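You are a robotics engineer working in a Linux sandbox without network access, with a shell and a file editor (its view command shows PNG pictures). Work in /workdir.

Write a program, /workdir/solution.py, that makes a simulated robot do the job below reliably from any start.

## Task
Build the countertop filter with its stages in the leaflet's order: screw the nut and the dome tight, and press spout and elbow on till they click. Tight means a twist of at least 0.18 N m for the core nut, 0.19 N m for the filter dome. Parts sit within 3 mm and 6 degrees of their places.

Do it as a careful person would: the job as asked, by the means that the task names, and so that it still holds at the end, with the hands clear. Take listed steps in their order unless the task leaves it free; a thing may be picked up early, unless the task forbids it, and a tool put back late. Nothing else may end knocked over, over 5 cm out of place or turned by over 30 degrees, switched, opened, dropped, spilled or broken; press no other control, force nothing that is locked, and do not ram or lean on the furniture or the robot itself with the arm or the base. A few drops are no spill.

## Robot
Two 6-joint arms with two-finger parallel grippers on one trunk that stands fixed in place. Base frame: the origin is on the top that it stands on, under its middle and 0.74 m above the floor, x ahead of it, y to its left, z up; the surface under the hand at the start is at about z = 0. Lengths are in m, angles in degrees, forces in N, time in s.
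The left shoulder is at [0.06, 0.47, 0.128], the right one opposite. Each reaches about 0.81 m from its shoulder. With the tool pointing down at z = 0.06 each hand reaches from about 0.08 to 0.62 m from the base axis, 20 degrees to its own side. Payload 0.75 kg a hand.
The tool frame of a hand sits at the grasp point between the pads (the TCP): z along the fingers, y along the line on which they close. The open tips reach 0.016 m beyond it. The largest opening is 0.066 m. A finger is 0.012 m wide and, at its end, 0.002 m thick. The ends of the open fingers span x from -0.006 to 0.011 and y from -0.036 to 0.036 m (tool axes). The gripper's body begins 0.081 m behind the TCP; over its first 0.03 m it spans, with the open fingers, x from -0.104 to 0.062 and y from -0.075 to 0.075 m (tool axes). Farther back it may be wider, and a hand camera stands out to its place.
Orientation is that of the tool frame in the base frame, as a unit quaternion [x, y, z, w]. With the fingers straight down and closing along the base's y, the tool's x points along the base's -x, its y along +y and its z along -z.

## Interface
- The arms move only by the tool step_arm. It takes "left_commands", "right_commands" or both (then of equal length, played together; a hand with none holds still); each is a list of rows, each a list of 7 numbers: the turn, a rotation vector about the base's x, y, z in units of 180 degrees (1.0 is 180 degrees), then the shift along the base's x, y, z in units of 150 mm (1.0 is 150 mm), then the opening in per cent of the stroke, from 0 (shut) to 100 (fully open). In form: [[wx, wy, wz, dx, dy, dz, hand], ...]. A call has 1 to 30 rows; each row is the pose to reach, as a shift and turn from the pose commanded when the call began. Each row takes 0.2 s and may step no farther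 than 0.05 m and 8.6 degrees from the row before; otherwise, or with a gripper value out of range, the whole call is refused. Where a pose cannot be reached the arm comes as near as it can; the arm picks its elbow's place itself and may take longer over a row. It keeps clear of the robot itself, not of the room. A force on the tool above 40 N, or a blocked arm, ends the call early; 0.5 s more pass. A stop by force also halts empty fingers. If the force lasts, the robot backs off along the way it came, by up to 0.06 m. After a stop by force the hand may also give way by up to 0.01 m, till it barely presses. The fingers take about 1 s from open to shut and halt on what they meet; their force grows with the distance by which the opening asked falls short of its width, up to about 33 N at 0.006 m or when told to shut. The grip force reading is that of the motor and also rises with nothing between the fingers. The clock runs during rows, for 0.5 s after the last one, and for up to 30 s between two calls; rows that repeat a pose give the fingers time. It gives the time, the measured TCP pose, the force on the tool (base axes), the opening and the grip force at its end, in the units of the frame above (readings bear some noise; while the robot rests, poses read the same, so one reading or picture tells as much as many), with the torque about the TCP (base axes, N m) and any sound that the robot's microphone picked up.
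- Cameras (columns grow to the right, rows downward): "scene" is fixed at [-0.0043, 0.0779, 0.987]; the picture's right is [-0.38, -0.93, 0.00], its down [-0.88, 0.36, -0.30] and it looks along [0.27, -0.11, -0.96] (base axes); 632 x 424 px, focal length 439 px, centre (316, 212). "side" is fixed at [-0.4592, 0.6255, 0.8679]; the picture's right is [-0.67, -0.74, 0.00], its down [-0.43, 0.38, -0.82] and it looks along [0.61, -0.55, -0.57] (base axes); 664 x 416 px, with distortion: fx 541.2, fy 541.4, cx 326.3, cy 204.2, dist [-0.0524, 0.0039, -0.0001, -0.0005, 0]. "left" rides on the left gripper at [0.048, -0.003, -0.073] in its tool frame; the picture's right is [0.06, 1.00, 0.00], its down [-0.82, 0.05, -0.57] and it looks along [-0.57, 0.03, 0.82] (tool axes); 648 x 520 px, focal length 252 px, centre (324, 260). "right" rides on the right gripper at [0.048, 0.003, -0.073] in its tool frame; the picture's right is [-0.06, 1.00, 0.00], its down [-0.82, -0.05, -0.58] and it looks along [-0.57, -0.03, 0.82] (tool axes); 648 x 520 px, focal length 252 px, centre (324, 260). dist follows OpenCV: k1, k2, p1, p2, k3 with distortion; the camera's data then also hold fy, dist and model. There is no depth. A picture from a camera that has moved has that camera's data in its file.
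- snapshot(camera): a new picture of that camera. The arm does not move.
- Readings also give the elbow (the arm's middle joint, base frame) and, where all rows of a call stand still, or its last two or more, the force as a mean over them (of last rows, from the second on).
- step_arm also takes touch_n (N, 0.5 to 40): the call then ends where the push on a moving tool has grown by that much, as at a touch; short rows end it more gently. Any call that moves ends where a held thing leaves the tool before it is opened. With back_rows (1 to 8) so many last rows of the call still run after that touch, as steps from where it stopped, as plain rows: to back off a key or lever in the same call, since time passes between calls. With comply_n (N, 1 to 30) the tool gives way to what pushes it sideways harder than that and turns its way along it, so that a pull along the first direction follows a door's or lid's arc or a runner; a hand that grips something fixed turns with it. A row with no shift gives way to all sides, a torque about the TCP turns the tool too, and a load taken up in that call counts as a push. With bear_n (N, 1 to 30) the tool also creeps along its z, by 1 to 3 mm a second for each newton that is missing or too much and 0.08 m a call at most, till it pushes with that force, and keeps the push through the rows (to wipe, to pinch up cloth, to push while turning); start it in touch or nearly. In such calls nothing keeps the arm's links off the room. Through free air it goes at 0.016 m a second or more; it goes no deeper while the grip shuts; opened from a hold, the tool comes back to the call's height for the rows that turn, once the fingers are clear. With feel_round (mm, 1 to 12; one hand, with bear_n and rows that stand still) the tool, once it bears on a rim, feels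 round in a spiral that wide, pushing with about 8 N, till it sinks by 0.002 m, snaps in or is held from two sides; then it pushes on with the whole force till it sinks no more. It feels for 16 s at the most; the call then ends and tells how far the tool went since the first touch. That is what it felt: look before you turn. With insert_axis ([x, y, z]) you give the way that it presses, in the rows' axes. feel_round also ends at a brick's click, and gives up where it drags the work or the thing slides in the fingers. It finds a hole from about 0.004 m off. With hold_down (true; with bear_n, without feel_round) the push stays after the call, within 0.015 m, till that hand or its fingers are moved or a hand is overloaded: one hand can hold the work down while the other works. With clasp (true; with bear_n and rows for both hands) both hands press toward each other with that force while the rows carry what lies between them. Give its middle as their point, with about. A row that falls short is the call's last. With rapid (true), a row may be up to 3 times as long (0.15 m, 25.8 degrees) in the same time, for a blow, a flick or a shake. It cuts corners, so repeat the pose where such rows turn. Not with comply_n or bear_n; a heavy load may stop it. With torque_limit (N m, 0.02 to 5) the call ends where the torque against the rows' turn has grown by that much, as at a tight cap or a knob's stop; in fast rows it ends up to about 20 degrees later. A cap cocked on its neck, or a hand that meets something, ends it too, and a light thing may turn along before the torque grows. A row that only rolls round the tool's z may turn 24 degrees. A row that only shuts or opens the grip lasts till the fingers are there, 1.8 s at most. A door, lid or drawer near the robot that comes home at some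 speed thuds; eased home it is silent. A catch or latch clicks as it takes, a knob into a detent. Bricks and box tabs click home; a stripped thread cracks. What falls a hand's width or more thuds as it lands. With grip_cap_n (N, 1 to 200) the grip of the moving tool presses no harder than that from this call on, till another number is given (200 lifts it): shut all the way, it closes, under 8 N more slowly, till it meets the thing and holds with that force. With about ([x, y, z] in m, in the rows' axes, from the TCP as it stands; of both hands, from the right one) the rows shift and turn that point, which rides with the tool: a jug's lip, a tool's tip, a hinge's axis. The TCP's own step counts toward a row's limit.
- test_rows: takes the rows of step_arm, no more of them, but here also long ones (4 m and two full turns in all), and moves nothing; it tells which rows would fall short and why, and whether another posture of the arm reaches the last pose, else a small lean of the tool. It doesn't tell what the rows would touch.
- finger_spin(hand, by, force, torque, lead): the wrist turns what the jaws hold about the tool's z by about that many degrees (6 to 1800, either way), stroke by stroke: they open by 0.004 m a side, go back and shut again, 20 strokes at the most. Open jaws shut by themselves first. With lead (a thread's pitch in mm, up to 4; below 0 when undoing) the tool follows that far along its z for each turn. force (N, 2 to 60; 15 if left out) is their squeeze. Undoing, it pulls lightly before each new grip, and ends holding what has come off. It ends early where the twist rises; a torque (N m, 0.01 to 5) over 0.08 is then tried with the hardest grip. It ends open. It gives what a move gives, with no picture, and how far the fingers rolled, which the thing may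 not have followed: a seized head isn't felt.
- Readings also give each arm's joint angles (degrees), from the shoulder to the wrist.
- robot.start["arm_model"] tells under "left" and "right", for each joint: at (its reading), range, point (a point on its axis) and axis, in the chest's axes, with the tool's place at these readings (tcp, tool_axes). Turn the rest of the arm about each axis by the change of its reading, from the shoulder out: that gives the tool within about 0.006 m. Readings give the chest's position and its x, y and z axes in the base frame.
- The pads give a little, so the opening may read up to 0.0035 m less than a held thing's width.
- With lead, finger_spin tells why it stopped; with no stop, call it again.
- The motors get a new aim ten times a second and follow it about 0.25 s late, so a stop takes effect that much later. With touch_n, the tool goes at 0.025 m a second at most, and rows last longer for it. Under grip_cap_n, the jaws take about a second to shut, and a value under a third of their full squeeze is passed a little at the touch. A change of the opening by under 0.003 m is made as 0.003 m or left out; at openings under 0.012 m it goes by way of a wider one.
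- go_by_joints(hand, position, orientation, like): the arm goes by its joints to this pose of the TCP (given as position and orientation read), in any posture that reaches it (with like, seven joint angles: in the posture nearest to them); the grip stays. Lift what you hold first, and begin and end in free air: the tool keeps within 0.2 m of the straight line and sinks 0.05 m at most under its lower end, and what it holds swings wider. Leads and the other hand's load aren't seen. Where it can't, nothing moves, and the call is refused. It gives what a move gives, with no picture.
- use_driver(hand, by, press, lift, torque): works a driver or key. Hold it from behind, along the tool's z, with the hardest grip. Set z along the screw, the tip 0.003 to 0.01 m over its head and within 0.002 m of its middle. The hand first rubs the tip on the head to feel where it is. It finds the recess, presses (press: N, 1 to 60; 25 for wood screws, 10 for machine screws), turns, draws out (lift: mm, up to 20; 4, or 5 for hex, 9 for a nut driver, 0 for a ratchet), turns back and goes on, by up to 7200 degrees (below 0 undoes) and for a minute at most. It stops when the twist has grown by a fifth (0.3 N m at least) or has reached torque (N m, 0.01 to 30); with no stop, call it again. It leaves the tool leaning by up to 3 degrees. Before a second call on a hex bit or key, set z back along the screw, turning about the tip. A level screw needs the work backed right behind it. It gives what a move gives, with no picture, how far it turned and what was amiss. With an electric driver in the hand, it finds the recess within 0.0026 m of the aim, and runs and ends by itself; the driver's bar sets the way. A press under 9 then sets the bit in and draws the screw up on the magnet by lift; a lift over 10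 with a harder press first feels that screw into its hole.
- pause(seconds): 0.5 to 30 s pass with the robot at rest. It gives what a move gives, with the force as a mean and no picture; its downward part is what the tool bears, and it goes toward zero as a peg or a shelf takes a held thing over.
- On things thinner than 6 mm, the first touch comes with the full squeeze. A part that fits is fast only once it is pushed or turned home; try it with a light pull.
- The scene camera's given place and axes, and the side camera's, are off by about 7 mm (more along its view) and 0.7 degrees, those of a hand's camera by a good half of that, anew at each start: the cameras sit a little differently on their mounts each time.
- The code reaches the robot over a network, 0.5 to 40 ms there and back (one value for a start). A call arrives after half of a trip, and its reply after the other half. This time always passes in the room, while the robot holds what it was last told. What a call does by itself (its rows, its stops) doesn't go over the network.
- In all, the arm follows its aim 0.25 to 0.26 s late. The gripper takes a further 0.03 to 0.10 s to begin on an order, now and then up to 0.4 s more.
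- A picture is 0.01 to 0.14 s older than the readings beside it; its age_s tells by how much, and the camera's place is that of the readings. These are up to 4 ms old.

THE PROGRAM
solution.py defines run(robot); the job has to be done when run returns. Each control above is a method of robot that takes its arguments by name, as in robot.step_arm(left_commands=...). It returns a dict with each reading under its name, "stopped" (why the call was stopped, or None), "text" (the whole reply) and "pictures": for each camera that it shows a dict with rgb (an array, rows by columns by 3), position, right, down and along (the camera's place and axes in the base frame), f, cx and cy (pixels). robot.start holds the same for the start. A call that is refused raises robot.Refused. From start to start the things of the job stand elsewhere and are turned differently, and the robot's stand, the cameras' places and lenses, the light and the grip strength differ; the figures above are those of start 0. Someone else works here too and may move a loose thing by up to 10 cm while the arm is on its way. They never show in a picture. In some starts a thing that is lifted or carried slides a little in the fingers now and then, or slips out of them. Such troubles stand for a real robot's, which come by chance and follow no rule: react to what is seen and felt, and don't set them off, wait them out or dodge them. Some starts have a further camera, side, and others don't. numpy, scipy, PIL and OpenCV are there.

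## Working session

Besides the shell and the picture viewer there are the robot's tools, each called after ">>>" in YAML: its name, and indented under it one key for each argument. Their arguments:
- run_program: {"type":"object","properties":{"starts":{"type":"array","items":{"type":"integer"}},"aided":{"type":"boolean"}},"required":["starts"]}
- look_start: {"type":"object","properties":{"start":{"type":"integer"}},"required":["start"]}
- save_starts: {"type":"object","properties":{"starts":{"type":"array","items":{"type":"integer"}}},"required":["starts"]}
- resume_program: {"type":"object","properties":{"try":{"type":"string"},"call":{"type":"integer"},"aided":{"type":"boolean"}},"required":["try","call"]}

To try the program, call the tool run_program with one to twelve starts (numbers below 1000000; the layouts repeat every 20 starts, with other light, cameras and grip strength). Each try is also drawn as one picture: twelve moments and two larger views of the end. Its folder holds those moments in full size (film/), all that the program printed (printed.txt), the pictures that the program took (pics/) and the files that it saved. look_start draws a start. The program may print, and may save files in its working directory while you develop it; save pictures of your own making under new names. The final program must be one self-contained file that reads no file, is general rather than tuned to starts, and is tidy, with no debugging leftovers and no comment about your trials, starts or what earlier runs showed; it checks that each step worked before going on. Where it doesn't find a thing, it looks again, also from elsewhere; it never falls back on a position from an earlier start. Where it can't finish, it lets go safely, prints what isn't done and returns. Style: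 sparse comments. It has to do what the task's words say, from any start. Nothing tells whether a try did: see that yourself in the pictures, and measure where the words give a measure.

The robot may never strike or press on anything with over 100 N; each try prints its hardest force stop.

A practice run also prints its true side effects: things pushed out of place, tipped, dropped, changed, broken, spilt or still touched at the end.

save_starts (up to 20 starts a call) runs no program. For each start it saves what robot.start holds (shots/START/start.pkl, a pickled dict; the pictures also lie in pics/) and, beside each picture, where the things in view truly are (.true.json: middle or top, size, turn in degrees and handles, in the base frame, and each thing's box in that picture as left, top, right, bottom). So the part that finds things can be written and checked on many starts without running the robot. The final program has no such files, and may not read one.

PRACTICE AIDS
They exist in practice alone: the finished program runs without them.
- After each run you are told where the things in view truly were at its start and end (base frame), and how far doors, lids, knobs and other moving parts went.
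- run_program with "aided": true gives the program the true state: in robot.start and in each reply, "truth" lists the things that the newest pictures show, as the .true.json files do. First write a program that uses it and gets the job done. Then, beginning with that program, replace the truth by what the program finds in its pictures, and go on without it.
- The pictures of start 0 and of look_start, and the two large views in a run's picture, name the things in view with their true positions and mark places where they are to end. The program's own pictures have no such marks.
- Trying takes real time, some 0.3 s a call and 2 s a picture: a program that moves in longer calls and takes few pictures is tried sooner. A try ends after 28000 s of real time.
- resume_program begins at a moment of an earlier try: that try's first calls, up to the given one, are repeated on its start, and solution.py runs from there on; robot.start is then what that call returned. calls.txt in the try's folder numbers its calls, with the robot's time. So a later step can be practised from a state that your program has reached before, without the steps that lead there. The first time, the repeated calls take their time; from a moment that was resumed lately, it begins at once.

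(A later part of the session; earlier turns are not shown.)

>>> run_program:
  starts: [16,7,8,3,13,10,2,6,1,17,19,12]
  aided: true

```text
start 16: the program ran to its end; ended at 517 s after 313 calls; force stops 0; side effects: none; picture: runs/033_start16/film.png
truly, at the start (base frame, m): filter base middle [0.375, -0.056, 0.082], turned 97.0 degrees; core seal middle [0.287, 0.183, 0.014], turned 90.0 degrees; sediment stage middle [0.338, 0.118, 0.014], turned 90.0 degrees; alloy stage middle [0.247, 0.247, 0.014], turned 90.0 degrees; carbon stage middle [0.407, 0.183, 0.014], turned 90.0 degrees; mineral stage middle [0.248, 0.117, 0.014], turned 90.0 degrees; stone stage middle [0.337, 0.248, 0.014], turned 90.0 degrees; pressure plate middle [0.23, -0.253, 0.016], turned 90.0 degrees; core nut middle [0.229, -0.318, 0.011], turned -90.0 degrees; filter dome middle [0.385, -0.269, 0.086], turned -90.0 degrees; spout middle [0.356, -0.379, 0.075], turned -90.0 degrees; inlet elbow middle [0.264, -0.384, 0.021], turned -90.0 degrees; stage tray middle [0.332, 0.183, 0.007], turned -90.0 degrees; dome tray middle [0.314, -0.318, 0.016], turned -90.0 degrees; countertop filter leaflet middle [0.59, 0.018, 0.133], turned -89.0 degrees; red tea towel middle [0.336, 0.425, 0.022], its own corners [[0.377, 0.407, 0.001], [0.431, 0.338, 0.044], [0.276, 0.401, 0.001], [0.337, 0.542, 0.001]], 21% lying open
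truly, at the end (base frame, m): filter base middle [0.375, -0.058, 0.082], turned 97.0 degrees; core seal middle [0.287, 0.183, 0.014], turned 90.0 degrees; sediment stage middle [0.338, 0.118, 0.014], turned 90.0 degrees; alloy stage middle [0.247, 0.247, 0.014], turned 90.0 degrees; carbon stage middle [0.407, 0.183, 0.014], turned 90.0 degrees; mineral stage middle [0.248, 0.117, 0.014], turned 90.0 degrees; stone stage middle [0.337, 0.248, 0.014], turned 90.0 degrees; pressure plate middle [0.231, -0.253, 0.016], turned 90.0 degrees; core nut middle [0.23, -0.318, 0.011], turned -90.0 degrees; filter dome middle [0.375, -0.058, 0.106], turned -63.0 degrees; spout middle [0.412, 0.009, 0.102], turned 98.0 degrees; inlet elbow middle [0.364, -0.131, 0.047], turned 99.0 degrees; red tea towel middle [0.336, 0.425, 0.022], its own corners [[0.377, 0.407, 0.001], [0.431, 0.338, 0.044], [0.276, 0.401, 0.001], [0.337, 0.542, 0.001]], 21% lying open; dome tray middle [0.315, -0.318, 0.016], turned -90.0 degrees; stage tray middle [0.332, 0.183, 0.007], turned -90.0 degrees

start 7: the program ran to its end; ended at 460 s after 301 calls; force stops 0; side effects: none; picture: runs/033_start7/film.png
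truly, at the start (base frame, m): filter base middle [0.221, -0.039, 0.082], turned -111.0 degrees; core seal middle [0.285, 0.195, 0.014], turned 90.0 degrees; sediment stage middle [0.335, 0.13, 0.014], turned 90.0 degrees; alloy stage middle [0.245, 0.26, 0.014], turned 90.0 degrees; carbon stage middle [0.405, 0.195, 0.014], turned 90.0 degrees; mineral stage middle [0.245, 0.13, 0.014], turned 90.0 degrees; stone stage middle [0.335, 0.26, 0.014], turned 90.0 degrees; pressure plate middle [0.22, -0.253, 0.016], turned 91.0 degrees; core nut middle [0.221, -0.318, 0.011], turned -89.0 degrees; filter dome middle [0.375, -0.266, 0.086], turned -89.0 degrees; spout middle [0.348, -0.377, 0.075], turned -89.0 degrees; inlet elbow middle [0.256, -0.383, 0.021], turned -89.0 degrees; stage tray middle [0.33, 0.195, 0.007], turned -90.0 degrees; red tea towel middle [0.336, 0.425, 0.022], its own corners [[0.376, 0.407, 0.001], [0.431, 0.338, 0.044], [0.276, 0.401, 0.001], [0.336, 0.542, 0.001]], 21% lying open; countertop filter leaflet middle [0.581, -0.103, 0.133], turned -91.0 degrees; dome tray middle [0.306, -0.317, 0.016], turned -89.0 degrees
truly, at the end (base frame, m): filter base middle [0.224, -0.047, 0.082], turned -117.0 degrees; core seal middle [0.285, 0.195, 0.014], turned 90.0 degrees; sediment stage middle [0.335, 0.13, 0.014], turned 90.0 degrees; alloy stage middle [0.245, 0.26, 0.014], turned 90.0 degrees; carbon stage middle [0.405, 0.195, 0.014], turned 90.0 degrees; mineral stage middle [0.245, 0.13, 0.014], turned 90.0 degrees; stone stage middle [0.335, 0.26, 0.014], turned 90.0 degrees; pressure plate middle [0.219, -0.253, 0.016], turned 91.0 degrees; core nut middle [0.22, -0.318, 0.011], turned -89.0 degrees; filter dome middle [0.224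, -0.047, 0.106], turned -79.0 degrees; spout middle [0.155, -0.082, 0.102], turned -117.0 degrees; inlet elbow middle [0.274, 0.007, 0.047], turned -121.0 degrees; red tea towel middle [0.336, 0.425, 0.022], its own corners [[0.376, 0.407, 0.001], [0.431, 0.338, 0.044], [0.276, 0.401, 0.001], [0.336, 0.542, 0.001]], 21% lying open; dome tray middle [0.305, -0.317, 0.016], turned -89.0 degrees; stage tray middle [0.33, 0.195, 0.007], turned -90.0 degrees

start 8: the program ran to its end; ended at 417 s after 254 calls; force stops 0; side effects: none; picture: runs/033_start8/film.png
truly, at the start (base frame, m): filter base middle [0.226, -0.062, 0.082], turned 5.0 degrees; core seal middle [0.285, 0.195, 0.014], turned 90.0 degrees; sediment stage middle [0.335, 0.13, 0.014], turned 90.0 degrees; alloy stage middle [0.245, 0.26, 0.014], turned 90.0 degrees; carbon stage middle [0.405, 0.195, 0.014], turned 90.0 degrees; mineral stage middle [0.245, 0.13, 0.014], turned 90.0 degrees; stone stage middle [0.335, 0.26, 0.014], turned 90.0 degrees; pressure plate middle [0.232, -0.238, 0.016], turned 87.0 degrees; core nut middle [0.229, -0.303, 0.011], turned -93.0 degrees; filter dome middle [0.386, -0.261, 0.086], turned -93.0 degrees; spout middle [0.353, -0.369, 0.075], turned -92.0 degrees; inlet elbow middle [0.261, -0.371, 0.021], turned -93.0 degrees; stage tray middle [0.33, 0.195, 0.007], turned -90.0 degrees; red tea towel middle [0.336, 0.425, 0.022], its own corners [[0.377, 0.407, 0.001], [0.431, 0.338, 0.044], [0.276, 0.401, 0.001], [0.337, 0.542, 0.001]], 21% lying open; countertop filter leaflet middle [0.595, -0.055, 0.133], turned -90.0 degrees; dome tray middle [0.314, -0.307, 0.016], turned -93.0 degrees
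truly, at the end (base frame, m): filter base middle [0.228, -0.066, 0.082], turned 2.0 degrees; core seal middle [0.285, 0.195, 0.014], turned 90.0 degrees; sediment stage middle [0.335, 0.13, 0.014], turned 90.0 degrees; alloy stage middle [0.245, 0.26, 0.014], turned 90.0 degrees; carbon stage middle [0.405, 0.195, 0.014], turned 90.0 degrees; mineral stage middle [0.245, 0.13, 0.014], turned 90.0 degrees; stone stage middle [0.335, 0.26, 0.014], turned 90.0 degrees; pressure plate middle [0.232, -0.239, 0.016], turned 87.0 degrees; core nut middle [0.229, -0.304, 0.011], turned -93.0 degrees; filter dome middle [0.228, -0.066, 0.106], turned -63.0 degrees; spout middle [0.29, -0.11, 0.102], turned 0.0 degrees; inlet elbow middle [0.156, -0.048, 0.047], turned 3.0 degrees; red tea towel middle [0.336, 0.425, 0.022], its own corners [[0.377, 0.407, 0.001], [0.431, 0.338, 0.044], [0.276, 0.401, 0.001], [0.337, 0.542, 0.001]], 21% lying open; dome tray middle [0.314, -0.309, 0.016], turned -93.0 degrees; stage tray middle [0.33, 0.195, 0.007], turned -90.0 degrees

start 3: the program ran to its end; ended at 530 s after 302 calls; force stops 0; side effects: none; picture: runs/033_start3/film.png
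truly, at the start (base frame, m): filter base middle [0.214, 0.047, 0.082], turned -37.0 degrees; core seal middle [0.235, 0.295, 0.014], turned 90.0 degrees; sediment stage middle [0.285, 0.23, 0.014], turned 90.0 degrees; alloy stage middle [0.195, 0.36, 0.014], turned 90.0 degrees; carbon stage middle [0.355, 0.295, 0.014], turned 90.0 degrees; mineral stage middle [0.195, 0.23, 0.014], turned 90.0 degrees; stone stage middle [0.285, 0.36, 0.014], turned 90.0 degrees; pressure plate middle [0.182, -0.144, 0.016], turned 89.0 degrees; core nut middle [0.18, -0.209, 0.011], turned -91.0 degrees; filter dome middle [0.336, -0.161, 0.086], turned -91.0 degrees; spout middle [0.306, -0.271, 0.075], turned -91.0 degrees; inlet elbow middle [0.214, -0.275, 0.021], turned -91.0 degrees; stage tray middle [0.28, 0.295, 0.007], turned -90.0 degrees; red tea towel middle [0.286, 0.525, 0.022], its own corners [[0.327, 0.507, 0.001], [0.381, 0.438, 0.044], [0.226, 0.501, 0.001], [0.287, 0.642, 0.001]], 21% lying open; dome tray middle [0.265, -0.21, 0.016], turned -91.0 degrees; countertop filter leaflet middle [0.54, 0.104, 0.133], turned -89.0 degrees
truly, at the end (base frame, m): filter base middle [0.213, 0.042, 0.082], turned -36.0 degrees; core seal middle [0.235, 0.295, 0.014], turned 90.0 degrees; sediment stage middle [0.285, 0.23, 0.014], turned 90.0 degrees; alloy stage middle [0.195, 0.36, 0.014], turned 90.0 degrees; carbon stage middle [0.355, 0.295, 0.014], turned 90.0 degrees; mineral stage middle [0.195, 0.23, 0.014], turned 90.0 degrees; stone stage middle [0.285, 0.36, 0.014], turned 90.0 degrees; pressure plate middle [0.18, -0.152, 0.016], turned 89.0 degrees; core nut middle [0.179, -0.217, 0.011], turned -91.0 degrees; filter dome middle [0.213, 0.042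, 0.106], turned -63.0 degrees; spout middle [0.236, -0.032, 0.102], turned -36.0 degrees; inlet elbow middle [0.214, -0.271, 0.018], turned -96.0 degrees; red tea towel middle [0.286, 0.525, 0.022], its own corners [[0.327, 0.507, 0.001], [0.381, 0.438, 0.044], [0.226, 0.501, 0.001], [0.287, 0.642, 0.001]], 21% lying open; stage tray middle [0.28, 0.295, 0.007], turned -90.0 degrees; dome tray middle [0.264, -0.218, 0.016], turned -91.0 degrees
Not done: inlet elbow (the inlet elbow is not where it was).

start 13: the program ran to its end; ended at 384 s after 251 calls; force stops 0; side effects: none; picture: runs/033_start13/film.png
truly, at the start (base frame, m): filter base middle [0.358, -0.057, 0.082], turned 40.0 degrees; core seal middle [0.293, 0.184, 0.014], turned 96.0 degrees; sediment stage middle [0.349, 0.124, 0.014], turned 96.0 degrees; alloy stage middle [0.246, 0.244, 0.014], turned 96.0 degrees; carbon stage middle [0.412, 0.195, 0.014], turned 96.0 degrees; mineral stage middle [0.259, 0.115, 0.014], turned 96.0 degrees; stone stage middle [0.336, 0.253, 0.014], turned 96.0 degrees; pressure plate middle [0.241, -0.237, 0.016], turned 92.0 degrees; core nut middle [0.244, -0.302, 0.011], turned -88.0 degrees; filter dome middle [0.396, -0.246, 0.086], turned -88.0 degrees; spout middle [0.373, -0.357, 0.075], turned -87.0 degrees; inlet elbow middle [0.281, -0.366, 0.021], turned -88.0 degrees; dome tray middle [0.328, -0.298, 0.016], turned -88.0 degrees; stage tray middle [0.337, 0.188, 0.007], turned -84.0 degrees; countertop filter leaflet middle [0.595, -0.055, 0.133], turned -90.0 degrees; red tea towel middle [0.336, 0.425, 0.022], its own corners [[0.376, 0.407, 0.001], [0.431, 0.338, 0.044], [0.276, 0.401, 0.001], [0.336, 0.542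, 0.001]], 21% lying open
truly, at the end (base frame, m): filter base middle [0.359, -0.057, 0.082], turned 40.0 degrees; core seal middle [0.293, 0.184, 0.014], turned 96.0 degrees; sediment stage middle [0.349, 0.124, 0.014], turned 96.0 degrees; alloy stage middle [0.246, 0.244, 0.014], turned 96.0 degrees; carbon stage middle [0.412, 0.195, 0.014], turned 96.0 degrees; mineral stage middle [0.259, 0.115, 0.014], turned 96.0 degrees; stone stage middle [0.336, 0.253, 0.014], turned 96.0 degrees; pressure plate middle [0.24, -0.236, 0.016], turned 93.0 degrees; core nut middle [0.243, -0.301, 0.011], turned -87.0 degrees; filter dome middle [0.359, -0.057, 0.106], turned -60.0 degrees; spout middle [0.436, -0.052, 0.102], turned 41.0 degrees; inlet elbow middle [0.291, -0.087, 0.047], turned 40.0 degrees; red tea towel middle [0.336, 0.425, 0.022], its own corners [[0.376, 0.407, 0.001], [0.431, 0.338, 0.044], [0.276, 0.401, 0.001], [0.336, 0.542, 0.001]], 21% lying open; dome tray middle [0.328, -0.297, 0.016], turned -87.0 degrees; stage tray middle [0.337, 0.188, 0.007], turned -84.0 degrees

start 10: the program ran to its end; ended at 472 s after 304 calls; force stops 0; side effects: none; picture: runs/033_start10/film.png
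truly, at the start (base frame, m): filter base middle [0.366, -0.062, 0.082], turned 30.0 degrees; core seal middle [0.285, 0.195, 0.014], turned 90.0 degrees; sediment stage middle [0.335, 0.13, 0.014], turned 90.0 degrees; alloy stage middle [0.245, 0.26, 0.014], turned 90.0 degrees; carbon stage middle [0.405, 0.195, 0.014], turned 90.0 degrees; mineral stage middle [0.245, 0.13, 0.014], turned 90.0 degrees; stone stage middle [0.335, 0.26, 0.014], turned 90.0 degrees; pressure plate middle [0.237, -0.252, 0.016], turned 88.0 degrees; core nut middle [0.235, -0.317, 0.011], turned -92.0 degrees; filter dome middle [0.391, -0.271, 0.086], turned -92.0 degrees; spout middle [0.36, -0.381, 0.075], turned -91.0 degrees; inlet elbow middle [0.268, -0.384, 0.021], turned -92.0 degrees; stage tray middle [0.33, 0.195, 0.007], turned -90.0 degrees; dome tray middle [0.32, -0.319, 0.016], turned -92.0 degrees; countertop filter leaflet middle [0.592, -0.049, 0.133], turned -89.0 degrees; red tea towel middle [0.336, 0.425, 0.022], its own corners [[0.376, 0.407, 0.001], [0.431, 0.338, 0.044], [0.276, 0.401, 0.001], [0.336, 0.542, 0.001]], 21% lying open
truly, at the end (base frame, m): filter base middle [0.366, -0.062, 0.082], turned 30.0 degrees; core seal middle [0.285, 0.195, 0.014], turned 90.0 degrees; sediment stage middle [0.335, 0.13, 0.014], turned 90.0 degrees; alloy stage middle [0.245, 0.26, 0.014], turned 90.0 degrees; carbon stage middle [0.405, 0.195, 0.014], turned 90.0 degrees; mineral stage middle [0.245, 0.13, 0.014], turned 90.0 degrees; stone stage middle [0.335, 0.26, 0.014], turned 90.0 degrees; pressure plate middle [0.237, -0.252, 0.016], turned 89.0 degrees; core nut middle [0.235, -0.317, 0.011], turned -91.0 degrees; filter dome middle [0.366,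 -0.062, 0.106], turned -81.0 degrees; spout middle [0.443, -0.071, 0.102], turned 30.0 degrees; inlet elbow middle [0.295, -0.081, 0.047], turned 31.0 degrees; red tea towel middle [0.336, 0.425, 0.022], its own corners [[0.376, 0.407, 0.001], [0.431, 0.338, 0.044], [0.276, 0.401, 0.001], [0.336, 0.542, 0.001]], 21% lying open; dome tray middle [0.32, -0.319, 0.016], turned -91.0 degrees; stage tray middle [0.33, 0.195, 0.007], turned -90.0 degrees

start 2: the program ran to its end; ended at 445 s after 284 calls; force stops 0; side effects: none; picture: runs/033_start2/film.png
truly, at the start (base frame, m): filter base middle [0.182, -0.033, 0.082], turned -22.0 degrees; core seal middle [0.235, 0.245, 0.014], turned 90.0 degrees; sediment stage middle [0.285, 0.18, 0.014], turned 90.0 degrees; alloy stage middle [0.195, 0.31, 0.014], turned 90.0 degrees; carbon stage middle [0.355, 0.245, 0.014], turned 90.0 degrees; mineral stage middle [0.195, 0.18, 0.014], turned 90.0 degrees; stone stage middle [0.285, 0.31, 0.014], turned 90.0 degrees; pressure plate middle [0.195, -0.19, 0.016], turned 90.0 degrees; core nut middle [0.195, -0.255, 0.011], turned -90.0 degrees; filter dome middle [0.35, -0.205, 0.086], turned -90.0 degrees; spout middle [0.322, -0.315, 0.075], turned -90.0 degrees; inlet elbow middle [0.23, -0.321, 0.021], turned -90.0 degrees; stage tray middle [0.28, 0.245, 0.007], turned -90.0 degrees; countertop filter leaflet middle [0.546, 0.043, 0.133], turned -90.0 degrees; red tea towel middle [0.286, 0.475, 0.022], its own corners [[0.327, 0.457, 0.001], [0.381, 0.388, 0.044], [0.226, 0.451, 0.001], [0.287, 0.592, 0.001]], 21% lying open; dome tray middle [0.28, -0.255, 0.016], turned -90.0 degrees
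truly, at the end (base frame, m): filter base middle [0.179, -0.033, 0.082], turned -21.0 degrees; core seal middle [0.235, 0.245, 0.014], turned 90.0 degrees; sediment stage middle [0.285, 0.18, 0.014], turned 90.0 degrees; alloy stage middle [0.195, 0.31, 0.014], turned 90.0 degrees; carbon stage middle [0.355, 0.245, 0.014], turned 90.0 degrees; mineral stage middle [0.195, 0.18, 0.014], turned 90.0 degrees; stone stage middle [0.285, 0.31, 0.014], turned 90.0 degrees; pressure plate middle [0.194, -0.19, 0.016], turned 90.0 degrees; core nut middle [0.194, -0.255, 0.011], turned -90.0 degrees; filter dome middle [0.179, -0.033, 0.106], turned -44.0 degrees; spout middle [0.22, -0.099, 0.102], turned -22.0 degrees; inlet elbow middle [0.121, 0.011, 0.047], turned -19.0 degrees; red tea towel middle [0.286, 0.475, 0.022], its own corners [[0.327, 0.457, 0.001], [0.381, 0.388, 0.044], [0.226, 0.451, 0.001], [0.287, 0.592, 0.001]], 21% lying open; dome tray middle [0.279, -0.255, 0.016], turned -90.0 degrees; stage tray middle [0.28, 0.245, 0.007], turned -90.0 degrees

start 6: the program ran to its end; ended at 432 s after 286 calls; force stops 0; side effects: none; picture: runs/033_start6/film.png
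truly, at the start (base frame, m): filter base middle [0.306, -0.059, 0.082], turned -97.0 degrees; core seal middle [0.285, 0.195, 0.014], turned 90.0 degrees; sediment stage middle [0.335, 0.13, 0.014], turned 90.0 degrees; alloy stage middle [0.245, 0.26, 0.014], turned 90.0 degrees; carbon stage middle [0.405, 0.195, 0.014], turned 90.0 degrees; mineral stage middle [0.245, 0.13, 0.014], turned 90.0 degrees; stone stage middle [0.335, 0.26, 0.014], turned 90.0 degrees; pressure plate middle [0.23, -0.239, 0.016], turned 94.0 degrees; core nut middle [0.235, -0.304, 0.011], turned -86.0 degrees; filter dome middle [0.385, -0.243, 0.086], turned -86.0 degrees; spout middle [0.366, -0.355, 0.075], turned -86.0 degrees; inlet elbow middle [0.274, -0.367, 0.021], turned -86.0 degrees; stage tray middle [0.33, 0.195, 0.007], turned -90.0 degrees; red tea towel middle [0.336, 0.425, 0.022], its own corners [[0.376, 0.407, 0.001], [0.431, 0.338, 0.044], [0.276, 0.401, 0.001], [0.336, 0.542, 0.001]], 21% lying open; dome tray middle [0.319, -0.298, 0.016], turned -86.0 degrees; countertop filter leaflet middle [0.58, -0.047, 0.133], turned -89.0 degrees
truly, at the end (base frame, m): filter base middle [0.305, -0.059, 0.082], turned -97.0 degrees; core seal middle [0.285, 0.195, 0.014], turned 90.0 degrees; sediment stage middle [0.335, 0.13, 0.014], turned 90.0 degrees; alloy stage middle [0.245, 0.26, 0.014], turned 90.0 degrees; carbon stage middle [0.405, 0.195, 0.014], turned 90.0 degrees; mineral stage middle [0.245, 0.13, 0.014], turned 90.0 degrees; stone stage middle [0.335, 0.26, 0.014], turned 90.0 degrees; pressure plate middle [0.231, -0.239, 0.016], turned 94.0 degrees; core nut middle [0.235, -0.304, 0.011], turned -86.0 degrees; filter dome middle [0.305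, -0.059, 0.106], turned -61.0 degrees; spout middle [0.252, -0.115, 0.102], turned -96.0 degrees; inlet elbow middle [0.334, 0.009, 0.047], turned -97.0 degrees; red tea towel middle [0.336, 0.425, 0.022], its own corners [[0.376, 0.407, 0.001], [0.431, 0.338, 0.044], [0.276, 0.401, 0.001], [0.336, 0.542, 0.001]], 21% lying open; dome tray middle [0.32, -0.297, 0.016], turned -86.0 degrees; stage tray middle [0.33, 0.195, 0.007], turned -90.0 degrees

start 1: the program ran to its end; ended at 364 s after 242 calls; force stops 0; side effects: none; picture: runs/033_start1/film.png
truly, at the start (base frame, m): filter base middle [0.337, -0.115, 0.082], turned -154.0 degrees; core seal middle [0.285, 0.145, 0.014], turned 90.0 degrees; sediment stage middle [0.335, 0.08, 0.014], turned 90.0 degrees; alloy stage middle [0.245, 0.21, 0.014], turned 90.0 degrees; carbon stage middle [0.405, 0.145, 0.014], turned 90.0 degrees; mineral stage middle [0.245, 0.08, 0.014], turned 90.0 degrees; stone stage middle [0.335, 0.21, 0.014], turned 90.0 degrees; pressure plate middle [0.23, -0.3, 0.016], turned 95.0 degrees; core nut middle [0.236, -0.365, 0.011], turned -85.0 degrees; filter dome middle [0.385, -0.3, 0.086], turned -85.0 degrees; spout middle [0.368, -0.413, 0.075], turned -84.0 degrees; inlet elbow middle [0.277, -0.427, 0.021], turned -85.0 degrees; stage tray middle [0.33, 0.145, 0.007], turned -90.0 degrees; countertop filter leaflet middle [0.587, -0.102, 0.133], turned -91.0 degrees; dome tray middle [0.32, -0.357, 0.016], turned -85.0 degrees; red tea towel middle [0.336, 0.375, 0.022], its own corners [[0.376, 0.357, 0.001], [0.431, 0.288, 0.044], [0.276, 0.351, 0.001], [0.336, 0.492, 0.001]], 21% lying open
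truly, at the end (base frame, m): filter base middle [0.336, -0.117, 0.082], turned -156.0 degrees; core seal middle [0.285, 0.145, 0.014], turned 90.0 degrees; sediment stage middle [0.335, 0.08, 0.014], turned 90.0 degrees; alloy stage middle [0.245, 0.21, 0.014], turned 90.0 degrees; carbon stage middle [0.405, 0.145, 0.014], turned 90.0 degrees; mineral stage middle [0.245, 0.08, 0.014], turned 90.0 degrees; stone stage middle [0.335, 0.21, 0.014], turned 90.0 degrees; pressure plate middle [0.23, -0.3, 0.016], turned 96.0 degrees; core nut middle [0.237, -0.364, 0.011], turned -84.0 degrees; filter dome middle [0.336, -0.117, 0.106], turned -59.0 degrees; spout middle [0.26, -0.101, 0.102], turned -153.0 degrees; inlet elbow middle [0.409, -0.106, 0.047], turned -155.0 degrees; red tea towel middle [0.336, 0.375, 0.022], its own corners [[0.376, 0.357, 0.001], [0.431, 0.288, 0.044], [0.276, 0.351, 0.001], [0.336, 0.492, 0.001]], 21% lying open; dome tray middle [0.321, -0.356, 0.016], turned -84.0 degrees; stage tray middle [0.33, 0.145, 0.007], turned -90.0 degrees

start 17: the program ran to its end; ended at 528 s after 364 calls; force stops 0; side effects: none; picture: runs/033_start17/film.png
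truly, at the start (base frame, m): filter base middle [0.339, -0.041, 0.082], turned 165.0 degrees; core seal middle [0.287, 0.175, 0.014], turned 89.0 degrees; sediment stage middle [0.335, 0.109, 0.014], turned 89.0 degrees; alloy stage middle [0.248, 0.241, 0.014], turned 89.0 degrees; carbon stage middle [0.407, 0.172, 0.014], turned 89.0 degrees; mineral stage middle [0.245, 0.111, 0.014], turned 89.0 degrees; stone stage middle [0.338, 0.239, 0.014], turned 89.0 degrees; pressure plate middle [0.245, -0.24, 0.016], turned 90.0 degrees; core nut middle [0.245, -0.305, 0.011], turned -90.0 degrees; filter dome middle [0.4, -0.255, 0.086], turned -90.0 degrees; spout middle [0.372, -0.365, 0.075], turned -90.0 degrees; inlet elbow middle [0.28, -0.371, 0.021], turned -90.0 degrees; stage tray middle [0.332, 0.174, 0.007], turned -91.0 degrees; red tea towel middle [0.336, 0.425, 0.022], its own corners [[0.376, 0.407, 0.001], [0.431, 0.338, 0.044], [0.276, 0.401, 0.001], [0.336, 0.542, 0.001]], 21% lying open; dome tray middle [0.33, -0.305, 0.016], turned -90.0 degrees; countertop filter leaflet middle [0.589, 0.012, 0.133], turned -91.0 degrees
truly, at the end (base frame, m): filter base middle [0.338, -0.041, 0.082], turned 165.0 degrees; core seal middle [0.287, 0.175, 0.014], turned 89.0 degrees; sediment stage middle [0.335, 0.109, 0.014], turned 89.0 degrees; alloy stage middle [0.248, 0.241, 0.014], turned 89.0 degrees; carbon stage middle [0.407, 0.172, 0.014], turned 89.0 degrees; mineral stage middle [0.245, 0.111, 0.014], turned 89.0 degrees; stone stage middle [0.338, 0.239, 0.014], turned 89.0 degrees; pressure plate middle [0.245, -0.24, 0.016], turned 90.0 degrees; core nut middle [0.245, -0.305, 0.011], turned -90.0 degrees; filter dome middle [0.338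, -0.041, 0.106], turned -53.0 degrees; spout middle [0.291, 0.019, 0.102], turned 164.0 degrees; inlet elbow middle [0.402, -0.078, 0.047], turned 164.0 degrees; red tea towel middle [0.336, 0.425, 0.022], its own corners [[0.376, 0.407, 0.001], [0.431, 0.338, 0.044], [0.276, 0.401, 0.001], [0.336, 0.542, 0.001]], 21% lying open; dome tray middle [0.33, -0.305, 0.016], turned -90.0 degrees; stage tray middle [0.332, 0.174, 0.007], turned -91.0 degrees

start 19: the program ran to its end; ended at 528 s after 348 calls; force stops 0; side effects: none; picture: runs/033_start19/film.png
truly, at the start (base frame, m): filter base middle [0.307, -0.066, 0.082], turned -154.0 degrees; core seal middle [0.285, 0.195, 0.014], turned 90.0 degrees; sediment stage middle [0.335, 0.13, 0.014], turned 90.0 degrees; alloy stage middle [0.245, 0.26, 0.014], turned 90.0 degrees; carbon stage middle [0.405, 0.195, 0.014], turned 90.0 degrees; mineral stage middle [0.245, 0.13, 0.014], turned 90.0 degrees; stone stage middle [0.335, 0.26, 0.014], turned 90.0 degrees; pressure plate middle [0.233, -0.247, 0.016], turned 89.0 degrees; core nut middle [0.232, -0.312, 0.011], turned -91.0 degrees; filter dome middle [0.388, -0.264, 0.086], turned -91.0 degrees; spout middle [0.358, -0.374, 0.075], turned -91.0 degrees; inlet elbow middle [0.266, -0.378, 0.021], turned -91.0 degrees; stage tray middle [0.33, 0.195, 0.007], turned -90.0 degrees; countertop filter leaflet middle [0.573, -0.159, 0.133], turned -92.0 degrees; dome tray middle [0.317, -0.313, 0.016], turned -91.0 degrees; red tea towel middle [0.336, 0.425, 0.022], its own corners [[0.376, 0.407, 0.001], [0.431, 0.338, 0.044], [0.276, 0.401, 0.001], [0.336, 0.542, 0.001]], 21% lying open
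truly, at the end (base frame, m): filter base middle [0.307, -0.068, 0.082], turned -155.0 degrees; core seal middle [0.285, 0.195, 0.014], turned 90.0 degrees; sediment stage middle [0.335, 0.13, 0.014], turned 90.0 degrees; alloy stage middle [0.245, 0.26, 0.014], turned 90.0 degrees; carbon stage middle [0.405, 0.195, 0.014], turned 90.0 degrees; mineral stage middle [0.245, 0.13, 0.014], turned 90.0 degrees; stone stage middle [0.335, 0.26, 0.014], turned 90.0 degrees; pressure plate middle [0.233, -0.246, 0.016], turned 89.0 degrees; core nut middle [0.232, -0.311, 0.011], turned -91.0 degrees; filter dome middle [0.307, -0.068, 0.106], turned -72.0 degrees; spout middle [0.231, -0.053, 0.102], turned -154.0 degrees; inlet elbow middle [0.38, -0.057, 0.047], turned -159.0 degrees; red tea towel middle [0.336, 0.425, 0.022], its own corners [[0.376, 0.407, 0.001], [0.431, 0.338, 0.044], [0.276, 0.401, 0.001], [0.336, 0.542, 0.001]], 21% lying open; dome tray middle [0.317, -0.312, 0.016], turned -91.0 degrees; stage tray middle [0.33, 0.195, 0.007], turned -90.0 degrees

start 12: the program ran to its end; ended at 458 s after 250 calls; force stops 0; side effects: none; picture: runs/033_start12/film.png
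truly, at the start (base frame, m): filter base middle [0.256, -0.006, 0.082], turned -46.0 degrees; core seal middle [0.293, 0.247, 0.014], turned 87.0 degrees; sediment stage middle [0.34, 0.179, 0.014], turned 87.0 degrees; alloy stage middle [0.257, 0.314, 0.014], turned 87.0 degrees; carbon stage middle [0.413, 0.24, 0.014], turned 87.0 degrees; mineral stage middle [0.25, 0.184, 0.014], turned 87.0 degrees; stone stage middle [0.347, 0.309, 0.014], turned 87.0 degrees; pressure plate middle [0.232, -0.198, 0.016], turned 90.0 degrees; core nut middle [0.232, -0.263, 0.011], turned -90.0 degrees; filter dome middle [0.387, -0.214, 0.086], turned -90.0 degrees; spout middle [0.358, -0.324, 0.075], turned -90.0 degrees; inlet elbow middle [0.266, -0.329, 0.021], turned -90.0 degrees; stage tray middle [0.338, 0.244, 0.007], turned -93.0 degrees; dome tray middle [0.317, -0.264, 0.016], turned -90.0 degrees; countertop filter leaflet middle [0.595, -0.005, 0.133], turned -90.0 degrees; red tea towel middle [0.336, 0.475, 0.022], its own corners [[0.376, 0.457, 0.001], [0.431, 0.388, 0.044], [0.276, 0.451, 0.001], [0.336, 0.592, 0.001]], 21% lying open
truly, at the end (base frame, m): filter base middle [0.252, -0.007, 0.082], turned -44.0 degrees; core seal middle [0.293, 0.247, 0.014], turned 87.0 degrees; sediment stage middle [0.34, 0.179, 0.014], turned 87.0 degrees; alloy stage middle [0.257, 0.314, 0.014], turned 87.0 degrees; carbon stage middle [0.413, 0.24, 0.014], turned 87.0 degrees; mineral stage middle [0.25, 0.184, 0.014], turned 87.0 degrees; stone stage middle [0.347, 0.309, 0.014], turned 87.0 degrees; pressure plate middle [0.234, -0.2, 0.016], turned 90.0 degrees; core nut middle [0.233, -0.265, 0.011], turned -90.0 degrees; filter dome middle [0.252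, -0.007, 0.106], turned -58.0 degrees; spout middle [0.265, -0.083, 0.102], turned -44.0 degrees; inlet elbow middle [0.266, -0.317, 0.015], turned -126.0 degrees; red tea towel middle [0.336, 0.475, 0.022], its own corners [[0.376, 0.457, 0.001], [0.431, 0.388, 0.044], [0.276, 0.451, 0.001], [0.336, 0.592, 0.001]], 21% lying open; dome tray middle [0.318, -0.265, 0.016], turned -90.0 degrees; stage tray middle [0.338, 0.244, 0.007], turned -93.0 degrees
Not done: inlet elbow (the inlet elbow is not where it was).
```

```bash
cd /workdir; ls src exp tools runs | head -120; wc src/*
```

```text
exp:
base.py
e1.py
e2.py
e3.py
e4.py
f1.py
f2.py
id1.py
kin.py
n1.py
r1.py
s1.py
s2.py
s3.py
s4.py
t1.py
w1.py

runs:
002_start3
003_start3
004_start3
005_start0
005_start1
005_start16
005_start9
006_start0
007_start0
008_start1
009_start0
010_start0
011_start0
012_start0
013_start0
014_start0
015_start0
016_start0
017_start0
018_start0
019_start0
020_start0
021_start0
021_start3
022_start0
022_start1
022_start16
022_start3
023_start16
023_start3
024_start16
025_start16
026_start16
027_start16
028_start0
028_start16
028_start3
028_start5
028_start8
028_start9
029_start0
029_start16
029_start3
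029_start5
029_start8
029_start9
030_start0
030_start10
030_start16
030_start3
030_start5
030_start7
030_start8
031_start0
031_start1
031_start10
031_start12
031_start13
031_start14
031_start16
031_start3
031_start4
031_start5
031_start7
031_start8
032_start12
033_start1
033_start10
033_start12
033_start13
033_start16
033_start17
033_start19
033_start2
033_start3
033_start6
033_start7
033_start8

src:
0_dev.txt
1_geometry.py
2_shapes.py
3_vision.py
4_arm.py
5_parts.py
6_job.py
7_sight.py
8_work.py
9_job.py

tools:
an2.py
an2b.py
build.py
c1.py
c2.py
c3.py
c4.py
c5.py
   68   514  4230 src/0_dev.txt
  115   454  3594 src/1_geometry.py
  193  1241  9347 src/2_shapes.py
  212  1321 11046 src/3_vision.py
  293  1850 15895 src/4_arm.py
   93   694  5263 src/5_parts.py
  156   964  8121 src/6_job.py
  197  1336 11101 src/7_sight.py
  200  1134 10084 src/8_work.py
  233  1078 10186 src/9_job.py
 1760 10586 88867 total
```

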